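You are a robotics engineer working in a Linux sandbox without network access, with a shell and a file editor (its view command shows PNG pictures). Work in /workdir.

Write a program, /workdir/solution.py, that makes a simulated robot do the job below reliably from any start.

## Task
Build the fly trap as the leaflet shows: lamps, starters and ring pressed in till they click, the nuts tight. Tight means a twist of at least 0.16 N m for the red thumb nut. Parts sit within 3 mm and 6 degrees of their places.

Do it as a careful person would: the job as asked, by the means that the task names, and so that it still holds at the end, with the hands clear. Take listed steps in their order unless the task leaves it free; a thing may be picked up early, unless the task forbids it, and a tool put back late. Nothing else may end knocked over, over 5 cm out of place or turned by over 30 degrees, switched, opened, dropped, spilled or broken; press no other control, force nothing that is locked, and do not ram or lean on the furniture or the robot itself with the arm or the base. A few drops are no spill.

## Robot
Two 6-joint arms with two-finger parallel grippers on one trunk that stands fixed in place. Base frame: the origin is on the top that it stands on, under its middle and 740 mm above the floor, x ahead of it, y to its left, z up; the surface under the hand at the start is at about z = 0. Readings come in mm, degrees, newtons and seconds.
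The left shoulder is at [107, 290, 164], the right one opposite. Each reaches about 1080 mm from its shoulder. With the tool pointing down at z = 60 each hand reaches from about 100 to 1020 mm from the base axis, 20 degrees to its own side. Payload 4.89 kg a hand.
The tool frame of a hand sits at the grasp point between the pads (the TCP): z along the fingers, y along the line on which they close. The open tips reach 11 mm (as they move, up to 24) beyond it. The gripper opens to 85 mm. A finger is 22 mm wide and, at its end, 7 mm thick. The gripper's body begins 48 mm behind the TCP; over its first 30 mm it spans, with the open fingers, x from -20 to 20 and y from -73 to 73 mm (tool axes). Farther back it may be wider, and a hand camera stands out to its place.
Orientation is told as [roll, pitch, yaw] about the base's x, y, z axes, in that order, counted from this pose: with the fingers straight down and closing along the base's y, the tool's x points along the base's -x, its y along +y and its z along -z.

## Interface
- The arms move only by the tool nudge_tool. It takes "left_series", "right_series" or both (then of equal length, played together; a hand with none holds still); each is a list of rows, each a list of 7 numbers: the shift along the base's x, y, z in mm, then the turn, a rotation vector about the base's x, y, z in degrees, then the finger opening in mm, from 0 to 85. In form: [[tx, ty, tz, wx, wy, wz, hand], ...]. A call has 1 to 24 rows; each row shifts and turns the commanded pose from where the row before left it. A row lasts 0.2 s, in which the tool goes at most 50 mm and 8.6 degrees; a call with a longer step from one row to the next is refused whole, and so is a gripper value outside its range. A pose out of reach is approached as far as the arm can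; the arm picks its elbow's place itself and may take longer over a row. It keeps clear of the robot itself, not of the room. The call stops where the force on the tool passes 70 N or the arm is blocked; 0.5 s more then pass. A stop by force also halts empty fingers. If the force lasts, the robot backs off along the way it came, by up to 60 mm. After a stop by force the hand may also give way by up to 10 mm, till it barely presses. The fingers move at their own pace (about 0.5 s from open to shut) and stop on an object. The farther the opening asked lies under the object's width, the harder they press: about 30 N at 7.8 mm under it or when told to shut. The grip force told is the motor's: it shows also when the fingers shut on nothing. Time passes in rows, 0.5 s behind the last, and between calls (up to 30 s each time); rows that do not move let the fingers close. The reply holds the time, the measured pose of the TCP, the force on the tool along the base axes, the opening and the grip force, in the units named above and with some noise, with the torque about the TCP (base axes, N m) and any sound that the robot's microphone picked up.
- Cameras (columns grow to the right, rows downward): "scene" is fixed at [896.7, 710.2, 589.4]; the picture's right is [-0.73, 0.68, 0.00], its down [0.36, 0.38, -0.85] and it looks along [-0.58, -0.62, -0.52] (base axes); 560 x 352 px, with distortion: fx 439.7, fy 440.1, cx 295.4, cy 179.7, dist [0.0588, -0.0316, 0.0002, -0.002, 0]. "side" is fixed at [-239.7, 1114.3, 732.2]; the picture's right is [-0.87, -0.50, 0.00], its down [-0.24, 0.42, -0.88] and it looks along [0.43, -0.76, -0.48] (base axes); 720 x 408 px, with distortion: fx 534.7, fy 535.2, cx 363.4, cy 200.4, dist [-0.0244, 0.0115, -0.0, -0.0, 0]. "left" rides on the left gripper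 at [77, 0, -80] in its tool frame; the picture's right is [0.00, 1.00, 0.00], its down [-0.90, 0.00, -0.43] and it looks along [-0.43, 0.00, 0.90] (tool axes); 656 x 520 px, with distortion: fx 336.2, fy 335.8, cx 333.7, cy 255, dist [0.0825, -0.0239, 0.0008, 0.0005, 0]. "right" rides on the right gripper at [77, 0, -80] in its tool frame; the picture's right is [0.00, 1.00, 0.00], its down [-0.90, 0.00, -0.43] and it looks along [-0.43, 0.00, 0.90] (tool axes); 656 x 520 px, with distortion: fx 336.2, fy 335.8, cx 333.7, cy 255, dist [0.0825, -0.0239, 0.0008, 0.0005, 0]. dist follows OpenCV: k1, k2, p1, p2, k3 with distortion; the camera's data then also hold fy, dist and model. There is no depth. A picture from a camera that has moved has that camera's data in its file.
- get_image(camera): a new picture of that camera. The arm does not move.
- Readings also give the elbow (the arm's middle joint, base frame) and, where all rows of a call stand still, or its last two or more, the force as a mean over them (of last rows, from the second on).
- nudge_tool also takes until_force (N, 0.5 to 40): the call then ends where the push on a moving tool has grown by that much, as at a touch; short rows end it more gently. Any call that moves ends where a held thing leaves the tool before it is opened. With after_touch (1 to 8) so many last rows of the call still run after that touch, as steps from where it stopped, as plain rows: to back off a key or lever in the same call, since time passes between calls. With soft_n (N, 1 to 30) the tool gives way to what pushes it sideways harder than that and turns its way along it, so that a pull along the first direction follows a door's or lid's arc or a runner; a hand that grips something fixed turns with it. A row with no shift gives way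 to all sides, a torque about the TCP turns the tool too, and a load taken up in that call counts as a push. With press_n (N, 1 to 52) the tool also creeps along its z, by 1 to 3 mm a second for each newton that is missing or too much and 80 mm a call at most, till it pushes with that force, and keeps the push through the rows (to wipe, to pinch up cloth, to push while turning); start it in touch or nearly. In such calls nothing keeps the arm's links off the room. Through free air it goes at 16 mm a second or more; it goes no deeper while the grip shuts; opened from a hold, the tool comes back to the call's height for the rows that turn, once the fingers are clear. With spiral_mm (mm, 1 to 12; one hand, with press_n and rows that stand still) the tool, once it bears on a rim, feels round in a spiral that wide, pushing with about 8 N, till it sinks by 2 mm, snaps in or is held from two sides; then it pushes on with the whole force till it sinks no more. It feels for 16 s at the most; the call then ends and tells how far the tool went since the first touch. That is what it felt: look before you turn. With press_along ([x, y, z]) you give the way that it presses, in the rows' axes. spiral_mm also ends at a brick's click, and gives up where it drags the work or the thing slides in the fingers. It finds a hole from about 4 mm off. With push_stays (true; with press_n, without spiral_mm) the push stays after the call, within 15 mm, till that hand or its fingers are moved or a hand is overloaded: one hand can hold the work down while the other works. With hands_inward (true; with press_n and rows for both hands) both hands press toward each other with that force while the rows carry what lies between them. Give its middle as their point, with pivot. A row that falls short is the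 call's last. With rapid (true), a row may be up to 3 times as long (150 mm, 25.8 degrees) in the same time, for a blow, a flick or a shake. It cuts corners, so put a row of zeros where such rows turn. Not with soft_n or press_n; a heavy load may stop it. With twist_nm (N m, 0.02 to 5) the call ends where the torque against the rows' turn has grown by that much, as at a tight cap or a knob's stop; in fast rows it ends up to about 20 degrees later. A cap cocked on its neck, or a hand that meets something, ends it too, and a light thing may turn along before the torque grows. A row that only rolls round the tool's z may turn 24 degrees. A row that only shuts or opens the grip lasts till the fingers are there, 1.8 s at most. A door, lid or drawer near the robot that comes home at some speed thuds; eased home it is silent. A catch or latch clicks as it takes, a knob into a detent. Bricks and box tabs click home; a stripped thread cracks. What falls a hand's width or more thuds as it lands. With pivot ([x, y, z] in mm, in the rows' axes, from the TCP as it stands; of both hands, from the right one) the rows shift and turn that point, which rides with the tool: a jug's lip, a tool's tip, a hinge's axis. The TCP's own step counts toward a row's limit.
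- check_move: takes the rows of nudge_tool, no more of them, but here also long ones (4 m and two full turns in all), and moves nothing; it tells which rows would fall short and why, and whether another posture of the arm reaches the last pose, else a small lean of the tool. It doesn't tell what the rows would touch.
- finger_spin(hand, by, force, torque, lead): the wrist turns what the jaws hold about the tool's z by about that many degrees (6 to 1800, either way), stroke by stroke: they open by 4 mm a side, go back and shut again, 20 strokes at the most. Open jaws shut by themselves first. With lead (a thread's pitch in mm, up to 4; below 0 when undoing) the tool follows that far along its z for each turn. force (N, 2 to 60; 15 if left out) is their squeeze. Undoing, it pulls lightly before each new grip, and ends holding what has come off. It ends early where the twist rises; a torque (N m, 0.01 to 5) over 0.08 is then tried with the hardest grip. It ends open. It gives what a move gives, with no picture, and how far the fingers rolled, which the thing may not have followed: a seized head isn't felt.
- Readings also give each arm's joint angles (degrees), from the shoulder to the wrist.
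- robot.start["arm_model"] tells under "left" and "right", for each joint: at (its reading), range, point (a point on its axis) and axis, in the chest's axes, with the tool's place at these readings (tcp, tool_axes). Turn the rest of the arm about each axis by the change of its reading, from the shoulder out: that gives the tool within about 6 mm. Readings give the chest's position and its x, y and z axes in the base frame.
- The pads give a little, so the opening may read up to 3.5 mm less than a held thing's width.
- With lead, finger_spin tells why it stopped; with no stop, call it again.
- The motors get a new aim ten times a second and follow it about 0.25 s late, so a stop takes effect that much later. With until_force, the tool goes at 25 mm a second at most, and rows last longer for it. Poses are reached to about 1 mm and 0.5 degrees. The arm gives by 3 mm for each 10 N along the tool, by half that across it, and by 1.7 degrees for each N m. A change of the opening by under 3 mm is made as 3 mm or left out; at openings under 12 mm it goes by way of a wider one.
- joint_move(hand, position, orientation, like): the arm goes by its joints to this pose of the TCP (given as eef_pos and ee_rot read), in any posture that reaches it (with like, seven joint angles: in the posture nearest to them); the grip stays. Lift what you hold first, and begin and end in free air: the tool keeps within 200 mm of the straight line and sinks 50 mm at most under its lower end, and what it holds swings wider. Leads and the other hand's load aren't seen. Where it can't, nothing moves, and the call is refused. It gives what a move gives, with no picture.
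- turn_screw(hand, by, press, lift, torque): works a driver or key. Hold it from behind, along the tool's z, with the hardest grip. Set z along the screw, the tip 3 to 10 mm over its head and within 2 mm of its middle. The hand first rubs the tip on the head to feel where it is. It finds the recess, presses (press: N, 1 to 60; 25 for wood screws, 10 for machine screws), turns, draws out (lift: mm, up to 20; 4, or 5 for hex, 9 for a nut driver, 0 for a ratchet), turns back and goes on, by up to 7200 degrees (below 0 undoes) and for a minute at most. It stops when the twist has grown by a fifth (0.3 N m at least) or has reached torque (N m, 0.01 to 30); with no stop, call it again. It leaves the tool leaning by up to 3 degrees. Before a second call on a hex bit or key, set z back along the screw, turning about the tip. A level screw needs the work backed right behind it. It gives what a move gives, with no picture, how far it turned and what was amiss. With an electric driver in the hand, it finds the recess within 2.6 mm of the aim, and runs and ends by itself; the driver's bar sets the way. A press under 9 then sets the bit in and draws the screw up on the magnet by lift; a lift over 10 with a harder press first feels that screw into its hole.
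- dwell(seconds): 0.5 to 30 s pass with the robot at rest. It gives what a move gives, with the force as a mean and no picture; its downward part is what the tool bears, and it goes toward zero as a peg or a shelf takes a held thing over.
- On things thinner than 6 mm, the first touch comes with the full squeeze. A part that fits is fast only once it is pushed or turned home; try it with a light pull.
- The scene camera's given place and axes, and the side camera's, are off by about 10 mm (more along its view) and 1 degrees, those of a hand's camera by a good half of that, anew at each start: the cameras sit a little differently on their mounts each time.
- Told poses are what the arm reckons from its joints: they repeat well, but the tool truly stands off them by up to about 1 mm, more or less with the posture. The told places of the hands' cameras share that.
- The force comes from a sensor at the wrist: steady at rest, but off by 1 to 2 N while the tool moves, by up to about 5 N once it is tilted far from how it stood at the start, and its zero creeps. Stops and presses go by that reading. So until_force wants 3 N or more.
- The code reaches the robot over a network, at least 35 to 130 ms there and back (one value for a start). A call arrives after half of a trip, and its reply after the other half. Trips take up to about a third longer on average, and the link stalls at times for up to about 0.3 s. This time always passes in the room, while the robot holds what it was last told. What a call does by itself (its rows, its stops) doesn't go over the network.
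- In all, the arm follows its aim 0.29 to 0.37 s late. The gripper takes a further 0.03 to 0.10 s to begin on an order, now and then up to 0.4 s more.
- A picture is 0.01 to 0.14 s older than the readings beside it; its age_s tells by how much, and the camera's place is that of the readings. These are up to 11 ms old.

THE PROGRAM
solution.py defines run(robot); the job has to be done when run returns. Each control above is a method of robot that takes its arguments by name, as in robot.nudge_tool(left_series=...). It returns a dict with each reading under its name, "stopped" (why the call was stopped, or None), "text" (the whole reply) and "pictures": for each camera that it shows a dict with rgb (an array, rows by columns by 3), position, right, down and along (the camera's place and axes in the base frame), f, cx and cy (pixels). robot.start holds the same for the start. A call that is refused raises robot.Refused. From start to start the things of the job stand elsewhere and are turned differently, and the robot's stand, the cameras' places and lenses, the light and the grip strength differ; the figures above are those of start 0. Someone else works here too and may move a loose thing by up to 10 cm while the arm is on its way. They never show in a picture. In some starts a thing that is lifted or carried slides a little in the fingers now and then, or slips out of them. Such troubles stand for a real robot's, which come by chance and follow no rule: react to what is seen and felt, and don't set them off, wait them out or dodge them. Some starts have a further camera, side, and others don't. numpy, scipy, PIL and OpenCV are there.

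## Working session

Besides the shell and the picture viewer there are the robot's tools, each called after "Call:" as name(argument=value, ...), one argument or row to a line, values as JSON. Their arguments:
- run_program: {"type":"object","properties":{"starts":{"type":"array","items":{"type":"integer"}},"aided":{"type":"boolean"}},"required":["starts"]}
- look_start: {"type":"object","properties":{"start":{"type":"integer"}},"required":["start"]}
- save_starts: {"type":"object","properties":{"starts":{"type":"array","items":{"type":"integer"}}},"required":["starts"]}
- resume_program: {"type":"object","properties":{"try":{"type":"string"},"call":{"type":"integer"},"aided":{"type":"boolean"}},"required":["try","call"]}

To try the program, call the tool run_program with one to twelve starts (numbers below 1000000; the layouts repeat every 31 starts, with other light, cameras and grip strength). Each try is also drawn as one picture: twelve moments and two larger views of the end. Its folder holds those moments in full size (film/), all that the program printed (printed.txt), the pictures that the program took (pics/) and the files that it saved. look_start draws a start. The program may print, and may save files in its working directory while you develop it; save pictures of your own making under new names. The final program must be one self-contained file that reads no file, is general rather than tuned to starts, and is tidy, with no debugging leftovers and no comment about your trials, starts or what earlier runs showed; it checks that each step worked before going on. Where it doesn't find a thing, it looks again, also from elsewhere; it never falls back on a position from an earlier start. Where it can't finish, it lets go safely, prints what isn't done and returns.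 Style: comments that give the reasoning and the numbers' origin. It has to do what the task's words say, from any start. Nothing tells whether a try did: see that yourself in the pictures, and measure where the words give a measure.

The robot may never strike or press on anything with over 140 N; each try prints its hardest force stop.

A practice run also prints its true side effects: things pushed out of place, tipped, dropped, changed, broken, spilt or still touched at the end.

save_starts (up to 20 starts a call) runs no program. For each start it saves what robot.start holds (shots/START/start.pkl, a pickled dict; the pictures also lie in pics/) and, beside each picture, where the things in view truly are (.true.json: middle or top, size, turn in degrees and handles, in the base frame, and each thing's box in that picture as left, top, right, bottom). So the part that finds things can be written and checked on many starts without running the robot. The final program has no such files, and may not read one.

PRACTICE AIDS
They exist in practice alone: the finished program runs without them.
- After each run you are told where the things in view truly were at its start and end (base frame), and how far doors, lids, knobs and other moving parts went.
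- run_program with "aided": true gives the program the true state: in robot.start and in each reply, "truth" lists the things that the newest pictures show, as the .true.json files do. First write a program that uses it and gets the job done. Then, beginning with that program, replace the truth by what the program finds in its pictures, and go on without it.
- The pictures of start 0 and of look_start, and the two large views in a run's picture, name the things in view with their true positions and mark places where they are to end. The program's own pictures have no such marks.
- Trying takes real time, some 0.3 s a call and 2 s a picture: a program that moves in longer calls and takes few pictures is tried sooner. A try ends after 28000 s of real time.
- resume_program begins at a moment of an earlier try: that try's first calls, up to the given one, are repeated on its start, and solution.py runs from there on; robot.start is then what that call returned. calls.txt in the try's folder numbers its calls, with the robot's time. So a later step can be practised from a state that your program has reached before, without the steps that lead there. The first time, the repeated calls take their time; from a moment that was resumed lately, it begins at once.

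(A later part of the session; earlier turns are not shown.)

```bash
cd /workdir && cat src/j_picking.py src/k_watching.py
```

```text
# ----------------------------------------------------------------------------
# Picking up, and passing from hand to hand
# ----------------------------------------------------------------------------
STAND_OFF = 60.0    # mm back from a grasp, where the hand takes its last look


def empty_hand(opening):
    return finger_boxes(opening) + hand_boxes(opening)


def backed(tool, distance):
    return tool @ shift(z=-distance)


def foot_room(tool, opening):
    """How far the hand stays from the axes of the arms' feet. The robot refuses to go under some 88 to 100 mm."""
    axes = np.array([(60, y, z, 0) for y in (420, -420) for z in (0, 20, 40, 60)])
    return empty_hand(opening).at(tool).gap_to_balls(axes)


def lifted(tool, thing):
    """Straight up out of a rack. Off the table, a leaning hand also draws away from what it leans to avoid."""
    return frame(42 * Z if thing.support else 30 * Z - 18 * tool[:3, 2] * [1, 1, 0]) @ tool


def plan_pick(shop, thing, holds, suits):
    """Each (arm, hold) that is free to take the thing and `suits` what follows, the cheapest first."""
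    options = []
    for arm in shop.arms:
        # The holds themselves keep the tips off the table, so it is lowered out of the reckoning here.
        space = shop.space(arm, [thing], other_gives_way=True, top=-5.0)
        for hold in holds:
            tool = hold.tool(thing)
            posture = Posture.reaching(arm.sign, tool)
            gap = space.gap(posture, empty_hand(hold.opening), 6)
            if gap > 1.0 and foot_room(tool, hold.opening) > 88:
                stretch = abs(posture.joints[2] - 100) / 25 + max(0, abs(posture.joints[5]) - 110) / 20
                crowding = max(0, 100 - foot_room(tool, hold.opening)) / 1.5
                repeats = sum(user is arm and effort(used.pose, hold.pose) < 40 for user, used in thing.tried)
                options.append((hold.cost + stretch + crowding + 1.5 * repeats + (6 - gap), len(options), arm, hold, space))
    for _, _, arm, hold, space in sorted(options):
        tool, hand = hold.tool(thing), empty_hand(hold.opening)
        # The hand comes in along its fingers or, where that is barred, the way that it will leave.
        for hold.way_in in (-Z, unit(apply(inv(tool), lifted(tool, thing)[:3, 3]))):
            way = straight(tool, hold.tool(thing, STAND_OFF), 12) + straight(tool, lifted(tool, thing), 15)
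            postures = [Posture.reaching(arm.sign, pose) for pose in way]
            if all(space.gap(posture, hand, 2) > 1.0 for posture in postures):
                if any(shop.parkings(arm, postures[::2], hand)) and suits(arm, hold):
                    yield arm, hold
                break


def look_again(shop, thing, shot, least_share=0.5):
    """Corrects a resting thing's pose from a close shot; tells whether it is still about there.
    A panel seen edge on could be anywhere along its slot, so a part in a rack is first placed by the rack."""
    searches, rack = [(5, 6)], thing.support
    if rack:
        seen = Thing(rack.kind, rack.pose)
        fit = fit_resting(seen, [shot], shop.blinds([rack]).grown(-0.5), 5, 3)
        if fit.count >= 25 and fit.share < 0.4:
            return False
        shop.moved(rack, seen.pose @ inv(rack.pose) if fit.count >= 25 else STANDING)
        searches.insert(0, (2, 1, (1.5, 1.5, 0.4, 0.15, 0.15, 1.5)))
    for search in searches:
        seen = Thing(thing.kind, thing.pose)
        fit = fit_resting(seen, [shot], shop.blinds([thing]), *search)
        if fit.count >= 12 and fit.share > least_share:
            thing.pose = seen.pose
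            return True
    return False


def grasp(arm, thing, hold):
    """From the stand-off pose: goes in, shuts the fingers, and checks that they stopped on the part."""
    tool = hold.tool(thing)
    arm.glide(hold.tool(thing, 28))
    touched = arm.feel(tool, 6, 4)
    if effort(arm.tool, tool) > (3 if touched else 8):
        arm.glide(hold.tool(thing, STAND_OFF))
        raise Trouble(f"the fingers were stopped on their way to the {thing.kind}")
    arm.open_to(0)
    # The pads give, so the opening reads up to 3.5 mm under the width.
    if not max(0.4, hold.width - 4.5) < arm.opening < hold.width + 2:
        arm.open_to(hold.opening)
        arm.glide(hold.tool(thing, STAND_OFF))
        raise Trouble(f"the fingers did not close on the {thing.kind}")
    arm.held, arm.grip, arm.hold = thing, squared(inv(arm.tool) @ thing.pose, hold), hold


def approach(shop, thing, holds, suits):
    """Brings a hand to the stand-off pose of a hold; returns that arm and hold."""
    for arm, hold in itertools.islice(plan_pick(shop, thing, holds, suits), 14):
        tool = hold.tool(thing)
        arm.asked = hold.opening
        try:
            shop.travel(arm, hold.tool(thing, STAND_OFF), then=[tool, lifted(tool, thing)])
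            return arm, hold
        except NoWay:
            continue
    raise NoWay(f"no hand can get at the {thing.kind}")


def pick(shop, thing, holds_for, suits):
    """Takes the thing up and returns the arm that has it."""
    for _ in range(4):
        arm, hold = approach(shop, thing, holds_for(thing), suits)
        tool, axes = hold.tool(thing), thing.pose[:3, :3]
        if not look_again(shop, thing, arm.look()):
            raise Gone(thing, "is not where it was")
        if thing.kind in ("nut", "starter") and is_upright(thing):    # round, so the fit's turn means nothing
            thing.pose = frame(thing.pose[:3, 3], axes)
        if effort(tool, hold.tool(thing)) < 25:
            thing.rested = thing.pose
            thing.tried.append((arm, hold))
            grasp(arm, thing, hold)
            arm.glide(lifted(arm.tool, thing), 6)
            return arm
    raise Trouble(f"the {thing.kind} does not stay put")


def plan_handover(shop, giver, thing, grip, width):
    """(giver's tool, taker's hold) for a meeting in mid-air with both hands leaning in like a V, or None."""
    taker, boxes = giver.other, shop.boxes([thing])
    giving = empty_hand(width + 14)
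    best, best_gap = None, 2.5
    for hold in holds_from_above(thing.kind)[::2]:
        if thing.kind == "starter":    # round, so the taker's fingers can always cross the giver's
            hold.pose = turn(z=heading(inv(grip)[:3, 1]) + 90) @ hold.pose
        relative = grip @ hold.pose
        taking = empty_hand(hold.opening)
        apart = taking.at(relative).gap(giving, 12)
        if apart <= best_gap:
            continue
        # The V's frame: z halves the angle between the hands, y points from the right one to the left.
        up = -unit(Z + relative[:3, 2])
        side = giver.sign * unit(relative[:3, 2] - Z)
        vee = frame(apply(grip, hold.at), np.column_stack([np.cross(side, up), side, up]))
        for (x, z), yaw, roll, pitch in itertools.product(((300, 270), (400, 300), (230, 250)), (0, 25, -25),
                                                          (0, 15, -15), (0, 25, -25)):
            tool = shift(x, 0, z) @ turn(z=yaw) @ turn(x=roll) @ turn(y=pitch) @ inv(vee)
            given = Posture.reaching(giver.sign, tool)
            way = straight(tool @ relative, backed(tool @ relative, STAND_OFF), 30)
            taken = Posture.reaching(taker.sign, way[0])
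            if not (given and taken and Posture.reaching(giver.sign, backed(tool, STAND_OFF))):
                continue
            if (Space(boxes, taken).gap(given, giving) > 15
                    and Space(boxes, given, Boxes()).least_gap(taker.sign, way, taking) > 15
                    and giving.at(tool).gap_to_balls(taken.balls()) > 15):
                best, best_gap = (tool, hold), apart
                break
    return best


def squared(grip, hold):
    """The grip without what the pads don't allow: the part can only slide and turn along their faces."""
    meant = inv(hold.pose)
    pinch = apply(meant, hold.at)
    slide = (apply(grip, hold.at) - pinch) * [1, 0, 1]
    return frame(slide) @ moved_about(pinch, [0, 0, 0, *(rotation_between(meant, grip) * Y)]) @ meant


def fit_held(arm, shots, blinds, reach, slip=(0, 0, 0)):
    """Fits the part in the fingers within `reach` mm and degrees, after a slip sideways, outward and round."""
    grip = squared(arm.grip, arm.hold)
    pinch = apply(grip, arm.hold.at)
    grip = moved_about(pinch, (0, 0, 0, 0, slip[2], 0)) @ shift(slip[0], 0, slip[1]) @ grip
    jobs = [(shot, arm.held.shape, lambda v, seen=inv(shot.eye) @ arm.tool: seen @ moved_about(pinch, v) @ grip,
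             (shot.robot.grown(1.0) + blinds).at(inv(shot.eye))) for shot in shots]
    fit = Fit(jobs, (reach / 2, 0.2, reach / 2, 0.05, reach / 3, 0.15),
              {0: (reach, reach / 8), 2: (reach, reach / 8), 4: (reach, reach / 6)})
    fit.grip = moved_about(pinch, fit.values) @ grip
    return fit


SLIPS = (list(itertools.product([0], (0, 9, 18, 27), (0, -12, 12))) + list(itertools.product([0], (0, 9), (-24, 24)))
         + [(sideways, 0, 0) for sideways in (-20, -10, 10, 20)])


def measure_grip(shop, arm, shots):
    """Finds how the part sits in the fingers now. Long edges match even after a slide along them, so slips are
    tried too, and believed where they fit clearly better. One that spoils the plans made so far is a trouble."""
    blinds = shop.blinds([arm.held])
    fit = fit_held(arm, shots, blinds, 4)
    if fit.share < 0.85:
        slipped = max((fit_held(arm, shots, blinds, 6.5, slip) for slip in SLIPS), key=lambda other: other.evidence)
        fit = slipped if slipped.evidence > fit.evidence + 4 + 0.07 * fit.count else fit
    if fit.share < 0.35:
        raise Trouble(f"the {arm.held.kind} does not sit in the hand as it should")
    slid = effort(arm.grip @ frame(arm.hold.at), fit.grip @ frame(arm.hold.at))
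    arm.grip, arm.held.pose = fit.grip, arm.tool @ fit.grip
    if slid > 30:
        raise Trouble(f"the {arm.held.kind} has turned in the fingers")


def hand_over(shop, giver):
    """The other hand takes the part by its top end; returns that arm."""
    thing, taker = giver.held, giver.other
    plan = plan_handover(shop, giver, thing, giver.grip, giver.hold.width)
    if not plan:
        raise NoWay(f"the hands can't meet to pass the {thing.kind}")
    tool, hold = plan
    if taker.tool[2, 3] < 330:    # down there it would be shut in under the giver
        shop.park(taker)
    shop.travel(giver, tool)
    taker.asked = hold.opening
    if not shop.go(taker, Posture.reaching(taker.sign, hold.tool(thing, 40))):
        raise NoWay(f"no way to the {thing.kind} in the other hand")
    shots = [giver.look(), taker.look()]
    measure_grip(shop, giver, shots)
    # The two arms disagree by a millimetre or two, so the taker goes by its own eye.
    seen = Thing(thing.kind, thing.pose)
    if fit_resting(seen, shots[1:], Boxes(), 3, 0, (2, 2, 2, 1, 1, 1)).share < 0.3:
        raise Trouble(f"the {thing.kind} can't be made out in the other hand")
    grasp(taker, seen, hold)
    giver.held, taker.held = None, thing
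    giver.open_to(giver.hold.opening)
    giver.glide(backed(giver.tool, STAND_OFF), 12)
    return taker
# ----------------------------------------------------------------------------
# Lining a held part up with its place. A hand's own camera judges depth poorly, so the idle arm looks on from
# the side. Each camera sees the part and the trap in one picture, which cancels the arms' own errors.
# ----------------------------------------------------------------------------
def post_watcher(shop, arm, points, tools):
    """Brings the idle arm to where it sees these points from the side, clear of the working arm at all these
    tool poses; tells whether it got there. The best view is along the fingers' closing line, across the way
    in which a part can slide, but a nut would be hidden behind a finger from there. The black ring only shows
    from high up, against the roof. After a setback, another side gets its turn."""
    watcher, target = arm.other, np.mean(points, axis=0)
    along = heading(arm.tool[:3, 1])
    best_aside = (65 if arm.held.kind == "nut" else 0) + (0, 0, 30, 50)[shop.setbacks % 4]
    tilts = (45, 35) if arm.held.kind == "ring" else (65, 55, 45, 35)
    postures = [Posture.reaching(arm.sign, tool) for tool in tools]
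    spaces = [Space(shop.boxes(), posture, arm.body(arm.hold.opening)) for posture in postures if posture]
    blinds = shop.blinds([arm.held]).grown(-0.5) + empty_hand(arm.opening).at(arm.tool) + arm.posture.boxes()
    options = []
    for azimuth, tilt, distance in itertools.product(range(0, 360, 15), tilts, (230, 280, 340, 420)):
        eye = eye_on(target, azimuth, tilt, distance)
        hidden = blinds.hide(eye[:3, 3], points).any(0).mean()
        aside = abs(wrap(azimuth - along, 180))
        cost = 8 * hidden + ((aside - best_aside) / 35) ** 2 + (65 - tilt) / 20 + distance / 70
        options += [(cost + dip / 60, len(options), eye @ turn(x=dip)) for dip in (0, 18)]
    tries = 0
    for _, _, eye in sorted(options, key=lambda option: option[:2]):
        posture = Posture.reaching(watcher.sign, watcher.tool_for_eye(eye))
        if all(space.gap(posture, empty_hand(85), 18) > TRAVEL_GAP for space in spaces):
            watcher.asked = 85.0
            if shop.go(watcher, posture):
                return True
            tries += 1
            if tries > 4:
                break
    return False


def fit_trap(shop, shot, reach=4.0):
    """The trap's pose as this shot has it. Posts and roof, once built in, help to tie the base down."""
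    marks = [shop.base] + [thing for thing in shop.load_of(shop.base) if thing.kind in ("post", "roof")]
    pivot, seen = shop.base.middle(), inv(shot.eye)
    jobs = [(shot, mark.shape, lambda v, pose=mark.pose: seen @ moved_about(pivot, v) @ pose,
             (shot.robot.grown(1.5) + shop.blinds([mark]).grown(-0.3)).at(seen)) for mark in marks]
    sweep = {0: (reach, reach / 8), 1: (reach, reach / 8), 5: (reach / 4, reach / 16)}
    fit = Fit(jobs, (reach, reach, 1.0, 0.2, 0.2, reach / 4), sweep)
    fit.moved = moved_about(pivot, fit.values)
    return fit


def place_trap(shop, shot):
    """The trap stands loose and shifts a little under the work, so each look corrects its pose."""
    fit = fit_trap(shop, shot)
    if fit.share > 0.5 and fit.count > 40:
        shop.moved(shop.base, fit.moved)
    return fit


def sight(shop, arm, watched):
    """Shots from the working hand and the watcher, brought into one frame by what both show of the trap."""
    shots = [arm.look()] + ([arm.other.look()] if watched else [])
    fits = [place_trap(shop, shots[0])]
    for shot in shots[1:]:
        fits.append(fit_trap(shop, shot))
        if fits[-1].share > 0.5:
            shot.eye = inv(fits[-1].moved) @ shot.eye
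    if max((fit.share for fit in fits if fit.count > 100), default=1.0) < 0.35:
        raise Gone(shop.base, "is not where it was")
    return shots


def line_up(shop, arm, place, watched):
    """Measures the part in the hand and moves it to `place` on the base, until a look finds little to correct."""
    for _ in range(4):
        measure_grip(shop, arm, sight(shop, arm, watched))
        goal = shop.base.pose @ place @ inv(arm.grip)
        off = effort(arm.tool, goal)
        arm.glide(goal, 8)
        if off < 7:
            return
```

```bash
cd /workdir && cat src/l_seating.py src/m_clearing.py
```

```text
# ----------------------------------------------------------------------------
# Putting a part in its place
# ----------------------------------------------------------------------------
POST_FOOT = DECK - 4
ROOF_LEVEL = POST_FOOT + 112
PITCH = 1.0     # mm, of the M6 rods
PROUD = 4.5     # mm: the touch tells that a part is home; a look from afar, which errs by 2 mm, backs that up
TIGHT = 0.25    # N m: the 0.16 asked for, plus twice what the wrist's reading may be off


class Seat:
    """A part's place in the base's frame. It comes in against `away`, first meets the trap `entry` mm out,
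    and slides freely until it `bears` that far out: on its seat, on a catch or on the thread."""

    def __init__(self, kind, pose, entry, away=Z, clicks=False):
        self.kind, self.pose, self.entry, self.away, self.clicks = kind, pose, entry, away, clicks
        self.bears = 7.0 if kind == "nut" else 1.4 if clicks else 0.1

    def out(self, distance):
        """The shift from the place to this far out. The tray rides in the middle of its 3 mm of headroom."""
        return frame(self.away * distance + Z * (1.5 if self.kind == "tray" else 0))


# In the leaflet's order.
SEATS = ([Seat("tray", shift(-29.5, 0, 6), 80.5, away=-X)]
         + [Seat("lamp", shift(SOCKET_X, y, DECK - 10), 10, clicks=True) for y in (LAMP_Y, -LAMP_Y)]
         + [Seat("starter", shift(SOCKET_X, y, DECK - 8), 8, clicks=True) for y in (STARTER_Y, -STARTER_Y)]
         + [Seat("card", shift(SLOT_X, 0, DECK - 12), 12)]
         + [Seat("post", shift(x, y, POST_FOOT), ROD_TOP - POST_FOOT) for x, y in RODS]
         + [Seat("wide grille", shift(x, 0, DECK), ROOF_LEVEL - DECK) for x in (53, -53)]
         + [Seat("narrow grille", shift(0, y, DECK) @ turn(z=90), ROOF_LEVEL - DECK) for y in (93, -93)]
         + [Seat("roof", shift(z=ROOF_LEVEL), ROD_TOP - ROOF_LEVEL)]
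         + [Seat("nut", shift(x, y, ROOF_LEVEL + 4), ROD_TOP - ROOF_LEVEL - 4) for x, y in RODS]
         + [Seat("ring", shift(z=ROOF_LEVEL + 24 - 13.8), 13.8, clicks=True)])


def ways_in(shop, arm, thing, seat, grip, opening):
    """The seat's pose in each of its alike turns that this grip can bring the part to, best first."""
    space, blinds = shop.space(arm, [thing], other_gives_way=True), shop.blinds([thing])
    ways = []
    for place in (seat.pose @ alike for alike in turned_alike(seat.kind)):
        poses = [shop.base.pose @ seat.out(out) @ place for out in np.linspace(0, seat.entry + SLIP + 10, 6)]
        tools = [pose @ inv(grip) for pose in poses]
        gap = space.least_gap(arm.sign, tools, empty_hand(opening), 4)
        if gap > 1:
            hidden = blinds.hide((tools[-2] @ MOUNT)[:3, 3], thing.shape.boxes.at(poses[-2]).corners()).any(0).mean()
            roll = abs(Posture.reaching(arm.sign, tools[0]).joints[5])
            ways.append((3 * hidden + roll / 100 - gap / 2, len(ways), place))
    return [place for _, _, place in sorted(ways)]


def hover(shop, arm, seat):
    """Carries the part to outside its place; returns that place and whether the other arm watches."""
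    thing = arm.held
    places = ways_in(shop, arm, thing, seat, arm.grip, arm.hold.opening)
    if not places:
        raise NoWay(f"the {thing.kind} can't be put in as it is held")
    place = places[0]

    def tool_at(out, lift=0.0):
        return shop.base.pose @ shift(z=lift) @ seat.out(out) @ place @ inv(arm.grip)

    # The first stop is far enough out for a part that has slid in the fingers on the way.
    far = (seat.entry + 10, SLIP + 10) if thing.kind == "tray" else (seat.entry + SLIP + 10, 0)
    shop.travel(arm, tool_at(*far), then=[tool_at(0)])
    near = shop.base.pose @ seat.out(seat.entry + 4) @ place
    tools = [arm.tool, tool_at(seat.entry), tool_at(0)]
    return place, post_watcher(shop, arm, thing.shape.boxes.at(near).corners(), tools)


def still_out(shop, arm, seat):
    """How far the held part has yet to go."""
    return (apply(inv(shop.base.pose), arm.held.pose[:3, 3]) - seat.pose[:3, 3]) @ seat.away


def advance(shop, arm, seat, to, force, pace):
    """Goes straight on from where the tool is until the part is `to` mm out; tells whether it met something."""
    way = shop.base.pose[:3, :3] @ seat.away * (to - still_out(shop, arm, seat))
    return still_out(shop, arm, seat) > to + 0.3 and arm.feel(frame(way) @ arm.aim, force, pace)


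def tap_offsets(seat, count):
    """Sideways offsets that wind outward from nothing like a sunflower's seeds, to 2 mm at the 25th.
    A panel is tried across its slot with each end on its own; the roof is also turned a little."""
    a, b = 0.4 * math.sqrt(count) * np.array([math.cos(2.4 * count), math.sin(2.4 * count)])
    third = 0.25 * math.sqrt(count) * math.sin(1.7 * count)
    reach = norm(SHAPES[seat.kind].boxes.halves[0, :2])
    if seat.kind == "tray":
        return shift(0, a, third / 2)
    if seat.kind == "card" or seat.kind.endswith("grille"):
        return shift(a, third) @ turn(z=math.degrees(0.7 * b / reach))
    return shift(a, b) @ turn(z=math.degrees(third / max(reach, 40)))


def slide_home(shop, arm, seat, place):
    """Slides the part in until it bears. Where it catches before that, it is lifted and tapped down a little to
    one side. Taps of under 4 N neither push the light trap about much nor turn a panel in the fingers."""
    middle, aside, deepest, misses = seat.pose, seat.pose, math.inf, 0
    while misses < 14:
        inside, free = still_out(shop, arm, seat) < seat.entry - 1.2, arm.force
        force = 3.5 + (min(misses, 3) + 6 * seat.clicks) * inside
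        # A stop comes 0.3 s late, so the tool creeps wherever it may meet something.
        stages = [(seat.entry - 6, force, 0.7), (seat.bears + 7, force + 2, 4), (seat.bears - 5, force + 2, 1)]
        for to, limit, pace in stages if seat.entry > 16 else [(seat.bears - 5, force, 0.7)]:
            if advance(shop, arm, seat, to, limit, pace):
                break
        caught = still_out(shop, arm, seat)
        # A plug that is half in can only be resting on its catch.
        if caught < (seat.entry / 2 if seat.clicks else seat.bears + 1.4):
            return
        if caught < deepest - 2:
            middle, deepest, misses = aside, caught, 0
        # A chamfer pushes the part toward the hole; under 1.5 N that is lost in the sensor's noise.
        push = shop.base.pose[:3, :3].T @ (arm.force - free)
        push -= seat.away * (push @ seat.away)
        if norm(push) > 1.5:
            middle = aside = frame(0.5 * unit(push)) @ aside
        else:
            aside = middle @ tap_offsets(seat, misses)
        misses += 1
        arm.glide(shop.base.pose @ seat.out(caught + 1.5) @ aside @ inv(seat.pose) @ place @ inv(arm.grip), 4)
    raise Trouble(f"the {seat.kind} does not go in")


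def press_home(shop, arm, seat):
    """Tells whether the catch snapped, which takes 14 to 20 N. The arm gives by 1 mm for each 3 N, so it aims
    well past the place."""
    for force in (24, 32, 40):
        if "snap" not in arm.sounds:
            advance(shop, arm, seat, -4 - force / 2.5, force, 1)
    return "snap" in arm.sounds


def let_go(arm, back=50.0):
    arm.held = None
    arm.open_to(arm.hold.opening)
    arm.glide(backed(arm.tool, back), 10)


def take_again(shop, arm, thing):
    """Grips a part that stands in its seat, squarely from above."""
    hold = min(holds_from_above(thing.kind), key=lambda hold: 200 * hold.cost + effort(arm.tool, hold.tool(thing)))
    arm.asked = hold.opening
    shop.travel(arm, hold.tool(thing, 45))
    grasp(arm, thing, hold)


def tighten(shop, arm):
    """Spins a nut that sits on its rod down the six turns to the roof. Tells whether it is tight: the wrist has met
    the twist, and another try from a fresh grip has gained nothing."""
    nut = arm.held
    if angle_between(arm.tool[:3, 2], -Z) > 3:    # the wrist only spins about its own axis
        let_go(arm)
        nut.pose = frame(nut.pose[:3, 3]) @ turn(z=heading(arm.tool[:3, 1]))
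        take_again(shop, arm, nut)
    arm.held = None
    for _ in range(6):
        reply = arm.call("finger_spin", hand=arm.name, by=1800, lead=PITCH, force=15, torque=TIGHT)
        arm.aim, why = arm.tool, reply["stopped"] or ""
        if why and ("twist" not in why or reply["fingers rolled"] < 20):
            return "twist" in why
    return False


def look_at_seat(shop, arm, thing, seat, place, watched):
    """How far out of its place the part stands, now that the hand has left it. In doubt, other sides are tried."""
    def further_looks():
        for azimuth in (30, -120, 150, -60):
            shot = close_look(shop, thing.boxes().corners(), [azimuth, azimuth + 30], (35, 20), (280, 350), [thing])
            if shot:
                place_trap(shop, shot)
                yield [shot]

    for shots in itertools.chain([sight(shop, arm, watched)], further_looks()):
        meant, best, best_share = shop.base.pose @ place, None, 0.45
        for out in (0, 4, 8):
            thing.pose = shop.base.pose @ frame(seat.away * out) @ place
            fit = fit_resting(thing, shots, shop.blinds([thing]).grown(-0.3), sigma=(2, 2, 2, 1.5, 1.5, 3))
            off = step_between(meant, thing.pose)
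            out = off[:3] @ meant[:3, :3] @ place[:3, :3].T @ seat.away
            if fit.share > best_share and fit.count >= 12 and norm(off[:3]) < abs(out) + 2 and norm(off[3:]) < 4.5:
                best, best_share = out, fit.share + 0.1
        thing.pose = shop.base.pose @ frame(seat.away * (best or 0.0)) @ place
        if best is not None:
            return best
    raise Gone(thing, "does not sit in its place")


def put_in(shop, arm, seat):
    """Brings the held part home, lets go and checks it. One that still stands proud is gripped again."""
    thing = arm.held
    place, watched = hover(shop, arm, seat)
    arm.sounds = ""
    for attempt in range(3):
        try:
            if attempt:
                take_again(shop, arm, thing)
            else:
                line_up(shop, arm, seat.out(seat.entry + (10 if thing.kind == "tray" else 4)) @ place, watched)
            slide_home(shop, arm, seat, place)
            fast = tighten(shop, arm) if seat.kind == "nut" else not seat.clicks or press_home(shop, arm, seat)
        except Gone as gone:
            if gone.thing is not thing:
                raise
            fast = False    # it slipped, and may well have dropped into its place
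        let_go(arm)
        if look_at_seat(shop, arm, thing, seat, place, watched and not attempt) < PROUD and fast:
            thing.pose, thing.support = shop.base.pose @ place, shop.base
            return
    raise Lost(f"the {seat.kind} does not go home")
# ----------------------------------------------------------------------------
# Making room, and finding what has strayed
# ----------------------------------------------------------------------------
# What the tray and the fingers on its handle sweep in front of the base.
LANE = Boxes.spanning((-166, -70, -50, 50, 0, 30), (-205, -166, -32, 32, 0, 30))
# The room that the finished trap takes.
TRAP = Boxes.spanning((-72, 72, -112, 112, 0, 180))
# Around the arms' feet and the mast's, where few holds are in reach.
FEET = Boxes.spanning((-100, 190, 290, 550, 0, 50), (-100, 190, -550, -290, 0, 50), (-100, 110, -110, 110, 0, 50))


def loose(shop, kind=None):
    """The things that aren't built in, or those of one kind."""
    return [thing for thing in shop.things if shop.base not in (thing, thing.support) and kind in (None, thing.kind)]


def spots_near(shop, thing, pose, room, reserved, yaws=(0,), cell=20):
    """Poses on the table around this one, nearest first, where the thing has so much room on all sides."""
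    taken = sum((other.boxes() for other in shop.standing([thing])), MAST + reserved)
    columns = np.vstack([arm.posture.balls(0, 1) for arm in shop.arms])
    middle = apply(pose @ inv(thing.pose), thing.middle())
    steps = cell * np.arange(-15, 16)
    for dx, dy in sorted(itertools.product(steps, steps), key=lambda step: math.hypot(*step)):
        if 60 < middle[0] + dx < TABLE_FAR - 60 and 80 < middle[1] + dy - shop.wall < TABLE_WIDTH - 80:
            for yaw in yaws:
                spot = moved_about(middle, (dx, dy, 0, 0, 0, yaw)) @ pose
                boxes = thing.shape.boxes.at(spot)
                if boxes.gap(taken, room + 1) >= room and boxes.gap_to_balls(columns) >= room:
                    yield spot


def ways_down(shop, arm, thing, spots, grip, opening):
    """(spot, tool poses over it, on it and away) for each of these spots that the hand has room at."""
    space, hand = shop.space(arm, [thing], other_gives_way=True, top=-5.0), empty_hand(opening)
    for spot in spots:
        tool = spot @ inv(grip)
        way = [shift(z=30) @ tool, tool, backed(tool, STAND_OFF)]
        if all(space.gap(Posture.reaching(arm.sign, pose), hand, 4) > 2 for pose in way):
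            yield spot, way


def pick_to_carry(shop, thing, spots):
    return pick(shop, thing, holds_for_carrying,
                lambda arm, hold: any(ways_down(shop, arm, thing, spots, inv(hold.pose), hold.opening)))


def set_down(shop, arm, spots):
    """Sets the held thing down on the first of these spots that the hand can get to."""
    thing = arm.held
    for spot, way in ways_down(shop, arm, thing, spots, arm.grip, arm.hold.opening):
        try:
            shop.travel(arm, way[0], then=way[1:])
        except NoWay:
            continue
        arm.glide(shift(z=18) @ way[1], 8)
        arm.feel(shift(z=-3) @ way[1], 4, 1.5)
        let_go(arm)
        thing.pose, thing.rested, thing.support = spot, spot, None
        return
    raise NoWay(f"there is no spot to set the {thing.kind} down")


def within_grasp(shop, thing, move=np.zeros(3)):
    """Whether a hand could get hold of the thing after this shift."""
    start, thing.pose = thing.pose, frame(move) @ thing.pose
    possible = any(plan_pick(shop, thing, holds_for_carrying(thing), lambda arm, hold: True))
    thing.pose = start
    return possible


def ways_out(shop, thing, reserved):
    """Straight shifts along the table that bring a thing into the open, best first."""
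    others = sum((other.boxes() for other in shop.standing([thing])), MAST)
    others += Boxes.spanning((-900, 1500, -1200, shop.wall, 0, 1500))
    columns, middle = np.vstack([arm.posture.balls(0, 1) for arm in shop.arms]), thing.middle()

    def room(move):
        boxes = thing.boxes().at(frame(move))
        return min(boxes.gap(others, 60), boxes.gap_to_balls(columns) / 2)

    moves = [turn(z=angle)[:3, 0] * length for angle in range(0, 360, 15) for length in (40, 80, 120)]
    moves = [move for move in moves if TABLE_NEAR + 90 < middle[0] + move[0] < TABLE_FAR - 60
             and middle[1] + move[1] < shop.wall + TABLE_WIDTH - 80
             and min(room(part * move) for part in (0.25, 0.5, 0.75, 1)) > min(room(0 * move), 3) - 0.5]
    moves.sort(key=lambda move: norm(move) / 8 - min(room(move), 2 * thing.boxes().at(frame(move)).gap(reserved)))
    return [move for move in moves if within_grasp(shop, thing, move)] or moves


def behind(thing, along):
    """Tool poses with the shut fingers, which are 14 mm thick, low on the table and 4 mm behind the thing."""
    middle = thing.middle() * [1, 1, 0] + 7 * Z
    spot = middle + along * (((thing.boxes().corners() - middle) @ along).min() - 18)
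    return [hold.pose for hold in holds_around(spot, Z, along, 0, 9, LEANS, plays=[0], room=7)]


def on_top(thing, along):
    """Tool poses with the shut fingertips on the thing."""
    spot = np.r_[thing.middle()[:2], thing.boxes().corners()[:, 2].max()]
    return [hold.pose for lean, angle in itertools.product(LEANS[:5], (0, 90, 45, -45))
            for hold in holds_around(spot, Z, apply(turn(z=angle), along), 0, 0, [lean], plays=[0])]


def slide_out(shop, thing, reserved):
    """Slides a thing that leaves the fingers no room into the open. They push it from behind, or where they don't
    fit there, press on it and draw it along."""
    spaces = {arm: shop.space(arm, [thing], other_gives_way=True, top=-5.0) for arm in shop.arms}
    arms = sorted(shop.arms, key=lambda arm: -arm.sign * thing.middle()[1])
    for contacts, move, arm in itertools.product((behind, on_top), ways_out(shop, thing, reserved), arms):
        for start in contacts(thing, unit(move)):
            end = frame(move + 8 * unit(move)) @ start
            way = [start, frame(move / 2) @ start, end, backed(end, STAND_OFF), backed(start, STAND_OFF)]
            if all(foot_room(pose, 0) > 92 and spaces[arm].gap(Posture.reaching(arm.sign, pose), empty_hand(0), 4) > 2
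                   for pose in way):
                arm.asked = 0.0
                try:
                    shop.travel(arm, way[-1], then=way[:-1])
                except NoWay:
                    break
                arm.glide(backed(start, 20))
                if contacts is on_top:
                    arm.feel(shift(z=-8) @ start, 4, 1.5)
                    arm.follow([[arm.aim, frame(move) @ arm.aim]], 4, press_n=5, press_along=[0, 0, -1])
                elif not arm.feel(start, 6, 4):
                    arm.feel(end, 8, 4)
                shop.moved(thing, frame((arm.tool - start)[:3, 3] * [1, 1, 0]))
                arm.glide(frame(-5 * unit(move)) @ backed(arm.tool, STAND_OFF), 10)
                return
    raise NoWay(f"the {thing.kind} can't be got out from where it lies")


def move_aside(shop, thing, reserved, will_do=lambda: True):
    """Brings a thing to a free spot outside what is reserved, such that `will_do` holds with it lying there."""
    def does(spot):
        thing.pose = spot
        return will_do()

    start, yaws = thing.pose, (0,) if thing.kind == "block" else (0, 60, -60, 120, -120, 180)
    roomy = list(itertools.islice(spots_near(shop, thing, start, 35, reserved + FEET, yaws, 45), 1, 600, 5))
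    spots = list(itertools.islice(filter(does, roomy), 18)) or roomy
    thing.pose = start
    try:
        arm = pick_to_carry(shop, thing, spots)
    except NoWay:
        slide_out(shop, thing, reserved)
        find_again(shop, thing)
        return
    set_down(shop, arm, itertools.chain(spots, roomy, spots_near(shop, thing, start, 20, reserved)))


def relocate(shop, thing, shots, area):
    """Finds a thing anew in these shots, and moves its load along; tells whether it turned up somewhere else."""
    known = [other for other in shop.things if thing not in (other, other.support)]
    for found in find(thing.kind, 1, shots, known, area) if thing.kind in LOOKS else ():
        alike = [found.pose] + [found.pose @ turn(z=180)] * thing.kind.endswith("board")
        pose = min(alike, key=lambda pose: effort(pose, thing.pose))
        if effort(pose, thing.pose) > 4:
            shop.moved(thing, pose @ inv(thing.pose))
            thing.support = None
            return True
    return False


def find_again(shop, thing):
    """Looks for a thing that has moved: first around where it was last known, then all over the table.
    It may have dropped back to where it was picked up, or have gone along with its rack."""
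    x, y = thing.middle()[:2]
    nearby = (close_look(shop, [(x, y, 60)], [azimuth, azimuth + 45, azimuth - 45], (10, 25), (380, 460),
                         [thing, thing.support, *shop.load_of(thing.support or thing)]) for azimuth in (0, 90, -90))
    shots, thing.pose = [], thing.rested
    for shot in filter(None, itertools.chain(nearby, (view(shop, arm, eye) for arm, eye in lookouts(shop)))):
        shots.append(shot)
        area = (x - 200, x + 200, y - 200, y + 200) if len(shots) < 3 else shop.table()
        if look_again(shop, thing, shot, 0.7) or any(relocate(shop, sought, shots, area)
                                                     for sought in (thing, thing.support) if sought):
            return
    raise Lost(f"the {thing.kind} is nowhere to be seen")
```

```bash
cd /workdir && cat src/n_job.py; cat dev/dv.py dev/main.py dev/args.py dev/mont.py
```

```text
# ----------------------------------------------------------------------------
# The job
# ----------------------------------------------------------------------------
TRIES = 12


def label_up(shop, starter):
    """A starter's outline is the same either way up; its top end is the one with the white print."""
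    for end, outward in ((36, 1), (0, -1)):
        facing = heading(-outward * starter.pose[:3, 2])
        spots = np.vstack([circle(radius, end, count=round(10 * radius)) for radius in np.arange(0.5, 8, 0.5)])
        shot = close_look(shop, apply(starter.pose, spots[::40]), [facing, facing + 25, facing - 25], (50, 40, 30),
                          (190, 240, 300), [starter])
        if shot:
            if not look_again(shop, starter, shot):
                raise Gone(starter, "is not where it was")
            colours = shot.colours(shot.project(apply(starter.pose, spots))[None])[0]
            # Red over green is about 0.4 on the bare green, and 0.75 on the print.
            paleness = colours[:, 0] / np.maximum(colours[:, 1], 0.02)
            if (np.percentile(paleness, 97) - np.median(paleness) > 0.12) != (end > 0):
                starter.pose = starter.pose @ shift(z=36) @ turn(y=180)
            return
    raise NoWay("neither end of the starter can be seen")


def how_to_take(shop, thing, seat):
    """The holds and the test that picking needs: a standing part goes straight in, a lying one changes hands."""
    if is_upright(thing):
        return (lambda part: holds_from_above(part.kind),
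                lambda arm, hold: ways_in(shop, arm, thing, seat, inv(hold.pose), hold.opening))

    def can_be_passed(arm, hold):
        plan = plan_handover(shop, arm, thing, inv(hold.pose), hold.width)
        return plan and ways_in(shop, arm.other, thing, seat, inv(plan[1].pose), plan[1].opening)

    return holds_for_passing, can_be_passed


def take(shop, seat):
    """Picks up a part for this seat and returns the arm. If none can be taken as it lies, one is moved first."""
    parts = sorted(loose(shop, seat.kind), key=lambda part: len(part.tried) // 2)
    for thing in parts:
        try:
            if thing.kind == "starter":
                label_up(shop, thing)
            return pick(shop, thing, *how_to_take(shop, thing, seat))
        except NoWay:
            continue

    def can_be_taken():
        holds_for, suits = how_to_take(shop, parts[0], seat)
        return any(plan_pick(shop, parts[0], [hold for hold in holds_for(parts[0]) if hold.cost < 1.5], suits))

    move_aside(shop, parts[0], LANE.at(shop.base.pose), can_be_taken)
    raise Trouble(f"the {seat.kind} had to be moved first")


def make_room(shop):
    """Moves what lies in the tray's way, and the last parts where the finished trap would shut them in."""
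    lane, trap = LANE.at(shop.base.pose), TRAP.at(shop.base.pose)
    for thing in loose(shop):
        shop.unseen = trap
        shut_in = thing.kind in ("nut", "ring") and thing.boxes().gap(trap) < 40 and not within_grasp(shop, thing)
        shop.unseen = Boxes()
        if shut_in or (thing.kind in ("lamp", "starter", "nut", "ring", "block") and thing.boxes().gap(lane) < 1):
            move_aside(shop, thing, lane + trap.grown(20))


def holder(shop):
    return next((arm for arm in shop.arms if arm.held), None)


def can_go_in(shop, arm, seat):
    """Whether to go on with the part as it is held. One from a rack wouldn't stand on the table anyway."""
    return arm.held.kind == seat.kind and arm.hold.for_fitting and bool(
        arm.held.support or ways_in(shop, arm, arm.held, seat, arm.grip, arm.hold.opening))


def build_in(shop, seat):
    """Takes the step up from whatever state an earlier try left."""
    arm = holder(shop)
    if arm and not can_go_in(shop, arm, seat):
        set_down(shop, arm, spots_near(shop, arm.held, arm.held.rested, 20, LANE.at(shop.base.pose)))
        arm = None
    if not arm:
        if seat.kind == "tray":
            make_room(shop)
        arm = take(shop, seat)
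    if not arm.hold.for_fitting:
        arm = hand_over(shop, arm)
    put_in(shop, arm, seat)


def put_back(shop, block, home):
    """The wooden block is no part of the trap, so it ends where it stood, or as near as the tray's handle lets it."""
    arm = holder(shop)
    if not arm and norm(block.pose[:2, 3] - home[:2, 3]) < 30:
        return
    alike = [home @ turn(z=angle) for angle in range(0, 360, 90)]
    home = min(alike, key=lambda pose: norm(rotation_between(pose, block.pose)))
    spots = list(itertools.islice(spots_near(shop, block, home, 4, Boxes(), cell=5), 60))
    set_down(shop, arm or pick_to_carry(shop, block, spots[:20]), spots)


def draw_back(shop, arm, seat):
    """After a trouble: out of the seat and off whatever the hand is close to, gently, so that it can travel again."""
    if arm.held and arm.held.kind == seat.kind:
        out = still_out(shop, arm, seat)
        line = apply(shop.base.pose, seat.pose[:3, 3] + out * seat.away)
        if out < seat.entry + 12 and norm(arm.held.pose[:3, 3] - line) < 15:
            arm.feel(frame(shop.base.pose[:3, :3] @ seat.away * (seat.entry + 15 - out)) @ arm.aim, 6, 4)
    for _ in range(3):
        space = shop.space(arm)
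        if space.gap(arm.posture, arm.body()) > 3:
            return
        ways = [backed(arm.tool, 25), shift(z=25) @ arm.tool]
        arm.feel(max(ways, key=lambda way: space.gap(Posture.reaching(arm.sign, way), arm.body())), 10, 4)


def insist(shop, seat, step, *arguments):
    """Runs a step until it works. After a trouble the hands draw back, and what has strayed is looked for."""
    strayed = None
    for shop.setbacks in range(TRIES + 1):
        try:
            for arm in shop.arms * bool(shop.setbacks):
                draw_back(shop, arm, seat)
            if shop.setbacks == TRIES:
                break
            if strayed:
                find_again(shop, strayed)
                strayed = None
            return step(shop, *arguments)
        except Trouble as trouble:
            print(f"{seat.kind}: {trouble}")
            strayed = trouble.thing if isinstance(trouble, Gone) else strayed
    raise Lost(f"the {seat.kind} did not go in within {TRIES} tries")


def clear_hands(shop):
    """Sets down what a hand still holds and lifts both arms out of the way."""
    for arm in shop.arms:
        try:
            if arm.held:
                lowest = arm.held.boxes().corners()[:, 2].min()
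                spots = spots_near(shop, arm.held, shift(z=-lowest) @ arm.held.pose, 20, Boxes())
                set_down(shop, arm, itertools.chain([arm.held.rested], itertools.islice(spots, 0, 400, 10)))
            shop.park(arm)
        except Trouble as trouble:
            print(f"the {arm.name} hand could not be cleared: {trouble}")


def run(robot):
    shop, done = Workshop(robot), 0
    try:
        try:
            survey(shop)
        except Trouble as trouble:    # something may have been moved meanwhile
            print(f"survey: {trouble}")
            survey(shop)
        homes = [(block, block.pose) for block in loose(shop, "block")]
        for seat in SEATS:
            insist(shop, seat, build_in, seat)
            done += 1
            for block, home in homes * (seat.kind == "tray"):
                insist(shop, seat, put_back, block, home)
        print("The fly trap is built.")
    except (Trouble, Lost) as trouble:
        print(f"Stopped: {trouble}. Not done: {', '.join(seat.kind for seat in SEATS[done:])}.")
    clear_hands(shop)
# loads the solution's modules into one namespace + debug helpers
import glob,pickle,json,os,sys
import numpy as np
np.set_printoptions(precision=2,suppress=True,linewidth=170)
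for _f in sorted(glob.glob('/workdir/src/*.py')): exec(compile(open(_f).read(),_f,'exec'))
def _told(p):
    return frame(p['position'],Rotation.from_matrix(np.stack([p['right'],p['down'],p['along']],1)).as_matrix())
def _tool(r,h): return frame(r[h+'_eef_pos'],Rotation.from_euler('xyz',r[h+'_ee_rot'],degrees=True).as_matrix()@np.diag([-1.,1,-1]))
def loadshot(f,fix=np.zeros(6)):
    r=pickle.load(open(f,'rb')); h,p=list(r['pictures'].items())[0]
    M=shift(77,0,-80)@turn(y=-25.5)@turn(z=90); tool=frame(r[h+'_eef_pos'],_told(p)[:3,:3]@M[:3,:3].T)
    s=Shot(p,tool@M@displaced(fix),tool,r[h+'_opening']); s.told=tool@M; s.side=h; return s
def orth(s,pose,ur,vr,k=6,grid=10,gain=110):
    U,V=np.meshgrid(np.arange(ur[0],ur[1],1/k),np.arange(vr[0],vr[1],1/k))
    im=np.clip(s.colours(s.project(apply(pose,np.stack([U,V,0*U],-1))))*gain,0,255).astype(np.uint8)[...,::-1].copy(); ov=im.copy()
    for a in np.arange(np.ceil(ur[0]/grid)*grid,ur[1],grid):
        x=int(round((a-ur[0])*k)); cv2.line(ov,(x,0),(x,im.shape[0]),(0,255,255),1)
        for m in (im,ov): cv2.putText(m,'%g'%a,(x+1,10),0,0.35,(0,255,0))
    for a in np.arange(np.ceil(vr[0]/grid)*grid,vr[1],grid):
        y=int(round((a-vr[0])*k)); cv2.line(ov,(0,y),(im.shape[1],y),(0,255,255),1)
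        for m in (im,ov): cv2.putText(m,'%g'%a,(1,y-1),0,0.35,(0,255,0))
    return cv2.addWeighted(im,0.7,ov,0.3,0)
def overlay(fit,k=0,zoom=3,crop=True,pad=25):
    t=fit.trace(2.0)[k]; at,w=t.edges(1.3); s=t.shot
    im=np.clip(s.rgb*110,0,255).astype(np.uint8)[...,::-1]
    a=np.zeros(2,int); b=np.array([s.width,s.height])
    if crop and len(t.start): a=np.maximum(t.start.min(0)-pad,0).astype(int); b=np.minimum(t.start.max(0)+pad,b).astype(int)
    im=cv2.resize(im[a[1]:b[1],a[0]:b[0]],None,fx=zoom,fy=zoom,interpolation=cv2.INTER_CUBIC)
    for p,o,ww in zip(t.start,at,w):
        q=((p-a+0.5)*zoom-0.5)*8
        cv2.circle(im,(int(q[0]),int(q[1])),8,(0,255,0) if abs(o)<1 and ww>0.25 else (0,0,255),-1,cv2.LINE_AA,3)
    return im
def sheet(ims,out,W=1600):
    x=y=h=0; P=[]
    for im in ims:
        if x+im.shape[1]>W and x: x=0;y+=h;h=0
        P.append((x,y)); x+=im.shape[1]+2; h=max(h,im.shape[0]+2)
    M=np.zeros((y+h,max(p[0]+i.shape[1] for p,i in zip(P,ims)),3),np.uint8)
    for (x,y),im in zip(P,ims): M[y:y+im.shape[0],x:x+im.shape[1]]=im
    cv2.imwrite(out,M)
def calls(run):
    f=open(f'{run}/calls.pkl','rb'); out=[]
    while True:
        try: out.append(pickle.load(f))
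        except EOFError: return out
def picture(run,n,C=None):
    C=C or calls(run); h,p=list(C[n][2]['pictures'].items())[0]; p=dict(p)
    p['rgb']=cv2.imread(f'{run}/c{n:04d}_{h}.png')[...,::-1].copy(); return h,p
def survey_shots(run):
    C=calls(run); out=[]
    for n,h,tool,op,m,hv,ax in pickle.load(open(f'{run}/shots.pkl','rb')):
        s=Shot(picture(run,n,C)[1],tool@MOUNT,tool,op); s.robot=Boxes(m,hv,ax); s.side=h; s.n=n; out.append(s)
    return out
def calibrated(run):
    S=survey_shots(run); fx=pickle.load(open(f'{run}/fix.pkl','rb'))
    for s in S: s.eye=s.tool@MOUNT@displaced(fx[s.side])
    return S,fx
class Fake:
    """Kinematics-only robot for planning offline."""
    class Refused(Exception): pass
    def __init__(s,reply):
        s.start=dict(reply); s.start['text']=''; s.rows=0
    def check_move(s,**kw):
        for h in ('left','right'):
            if h+'_series' in kw:
                t=_tool(s.start,h)
                for row in kw[h+'_series']:
                    t=stepped(t,np.array(row[:6]))
                    if foot_room(t,s.start[h+'_opening'])<94: return {'text':"would fall short: robot's body"}
        return {'text':'every row is in reach'}
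    def nudge_tool(s,**kw):
        r=s.start
        for h,sg in (('left',1),('right',-1)):
            if h+'_series' in kw:
                t=_tool(r,h)
                for row in kw[h+'_series']: t=stepped(t,np.array(row[:6])); s.rows+=1
                p=Posture.reaching(sg,t)
                r[h+'_eef_pos']=t[:3,3]; r[h+'_ee_rot']=Rotation.from_matrix((t@DOWN)[:3,:3]).as_euler('xyz',degrees=True)
                if p: r[h+'_joint angles']=np.insert(p.joints,2,0)
                r[h+'_opening']=max(row[6],getattr(s,h+'_width',0))
        r['stopped']=None
        return r
def offline(run,name,n=None):
    st=pickle.load(open(f'/workdir/runs/{run}/state_{name}.pkl','rb'))
    if 'reply' in st and n is None: reply=st['reply']
    else:
        C=calls(f'/workdir/runs/{run}'); reply=[c[2] for c in C[:n or st['n']] if 'left_eef_pos' in c[2]][-1]
    shop=Workshop(Fake(reply)); shop.wall=st['wall']; shop.unseen=Boxes()
    for d in st['things']:
        t=Thing(d['kind'],d['pose']); t.__dict__.update(d); shop.things.append(t)
    shop.base=[t for t in shop.things if t.kind=='base'][0]
    for t in shop.things: t.support=shop.base if getattr(t,'on_base',None) is not None else None if t.support is None else shop.things[t.support]
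    for a,d in zip(shop.arms,st['arms']):
        a.camera_fix,a.asked,a.grip=d['fix'],d['asked'],d['grip']
        if d['held'] is not None: a.held=shop.things[d['held']]; a.hold=Hold.__new__(Hold); a.hold.__dict__.update(d['hold'])
    return shop
def run_shots(run,state=None):
    """Calibrated shots of a run by call number (works for resumed runs too)."""
    run='/workdir/runs/'+run; C=calls(run)
    st=pickle.load(open(sorted(glob.glob(run+'/state_*.pkl'))[0],'rb')); fix=dict(zip(('left','right'),[a['fix'] for a in st['arms']]))
    L=pickle.load(open(f'{run}/shots.pkl','rb'))
    off=min(int(os.path.basename(f)[1:5]) for f in glob.glob(run+'/c[0-9]*.png'))-[k for k,c in enumerate(C) if c[2].get('pictures') and k][0]
    class Lazy(dict):
        def __missing__(s,m):
            n,h,tool,op,mm,hv,ax=[l for l in L if l[0]==m][0]
            p=dict(C[n-off][2]['pictures'][h]); p['rgb']=cv2.imread(f'{run}/c{n:04d}_{h}.png')[...,::-1].copy()
            t=Shot(p,tool@MOUNT@displaced(fix[h]),tool,op); t.robot=Boxes(mm,hv,ax); t.n=n; t.side=h; s[m]=t; return t
    S=Lazy(); S.numbers=[l[0] for l in L]; S.reply=lambda n: C[n-off][2]
    return S
# dev main: the real run(), logged; SPIN=False leaves the nuts loose on the rods; FROM resumes a state
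_run=run
def print(*a,**k):
    if k.get('file'): return __import__('builtins').print(*a,**k)
    log('PRINT',*a); __import__('builtins').print(*a)
_insist=insist
def insist(shop,seat,step,*a):
    global SHOP; SHOP=shop
    k=SEATS.index(seat); log('SEAT',k,seat.kind,step.__name__,'real',round(_tm.time()-T0))
    if k>=LAST: raise Lost('dev stop')
    if step.__name__=='build_in': save_state(shop,f'before{k}')
    if SPIN=='check' and seat.kind=='ring':
        for nut in [t for t in shop.things if t.kind=='nut'][:4]:
            try:
                arm=min(shop.arms,key=lambda a:norm(a.tool[:3,3]-nut.pose[:3,3])); nut.pose=frame(nut.pose[:3,3])@turn(z=heading(arm.tool[:3,1]))
                take_again(shop,arm,nut); arm.held=None; t0=arm.tool
                for _ in range(8):
                    arm.nudge([[0,0,0,0,0,-2],[0]*6,[0]*6]); log('   twist',round(rotation_between(t0,arm.tool)[2],1),arm.torque[2],arm.opening)
                    if abs(arm.torque[2])>0.24: break
                let_go(arm)
            except Trouble as e: log('check failed',e)
    def logged(*b):
        try: return step(*b)
        except Trouble:
            log(' / '.join(f'{f.name}:{f.lineno}' for f in _tb.extract_tb(_sys.exc_info()[2])[1:])); save_state(shop,f'trouble{REC.n}'); raise
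    return _insist(shop,seat,logged,*a)
_survey=survey
def survey(shop):
    _survey(shop); log('wall',shop.wall,'base',shop.base.pose[:3,3],heading(shop.base.pose[:3,0]))
    for t in shop.things[1:]:
        if t.kind in KIT or 'board' in t.kind: log('  ',t.kind,t.middle().round())
traced('look_at_seat',lambda r,*a: log(f'  seat out {r:.1f}'))
traced('find_again',lambda r,shop,t: log('  found',t.kind,t.middle(),t.pose[2,:3]))
traced('set_down',lambda r,shop,arm,*a: log('  set down',arm.name,arm.tool[:3,3]))
traced('slide_out',lambda r,shop,t,*a: log('  pushed',t.kind,t.middle()))
traced('hand_over',lambda r,shop,*a: log('  handed to',r.name,r.opening))
if not SPIN:
    def tighten(shop,arm): return True
    _las=look_at_seat
    def look_at_seat(shop,arm,thing,seat,*a): return _las(shop,arm,thing,seat,*a)-7*(seat.kind=='nut')
T0=_tm.time()
def run(robot):
    global REC,SEATS
    try:
        if FROM:
            shop=load_state(robot,FROM)
            try:
                for seat in SEATS[FIRST:]: insist(shop,seat,build_in,seat)
            except (Trouble,Lost) as t: print('Stopped',t)
            clear_hands(shop)
        else:
            REC=Rec(robot); _run(REC)
    except Exception: log(_tb.format_exc()[-1500:]); print('CRASH')
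    log('END real',round(_tm.time()-T0))
FROM,FIRST,LAST,SPIN=None,0,99,'check'
import sys
from PIL import Image, ImageDraw
out=sys.argv[1]; cols=int(sys.argv[2]); fs=sys.argv[3:]
ims=[Image.open(f).convert('RGB') for f in fs]
w=max(i.size[0] for i in ims); h=max(i.size[1] for i in ims)
M=Image.new('RGB',(w*cols,h*((len(ims)+cols-1)//cols)))
for k,(im,f) in enumerate(zip(ims,fs)):
    ImageDraw.Draw(im).text((3,3),f.split('/')[-1],fill=(255,255,0)); M.paste(im,((k%cols)*w,(k//cols)*h))
M.save(out)
```

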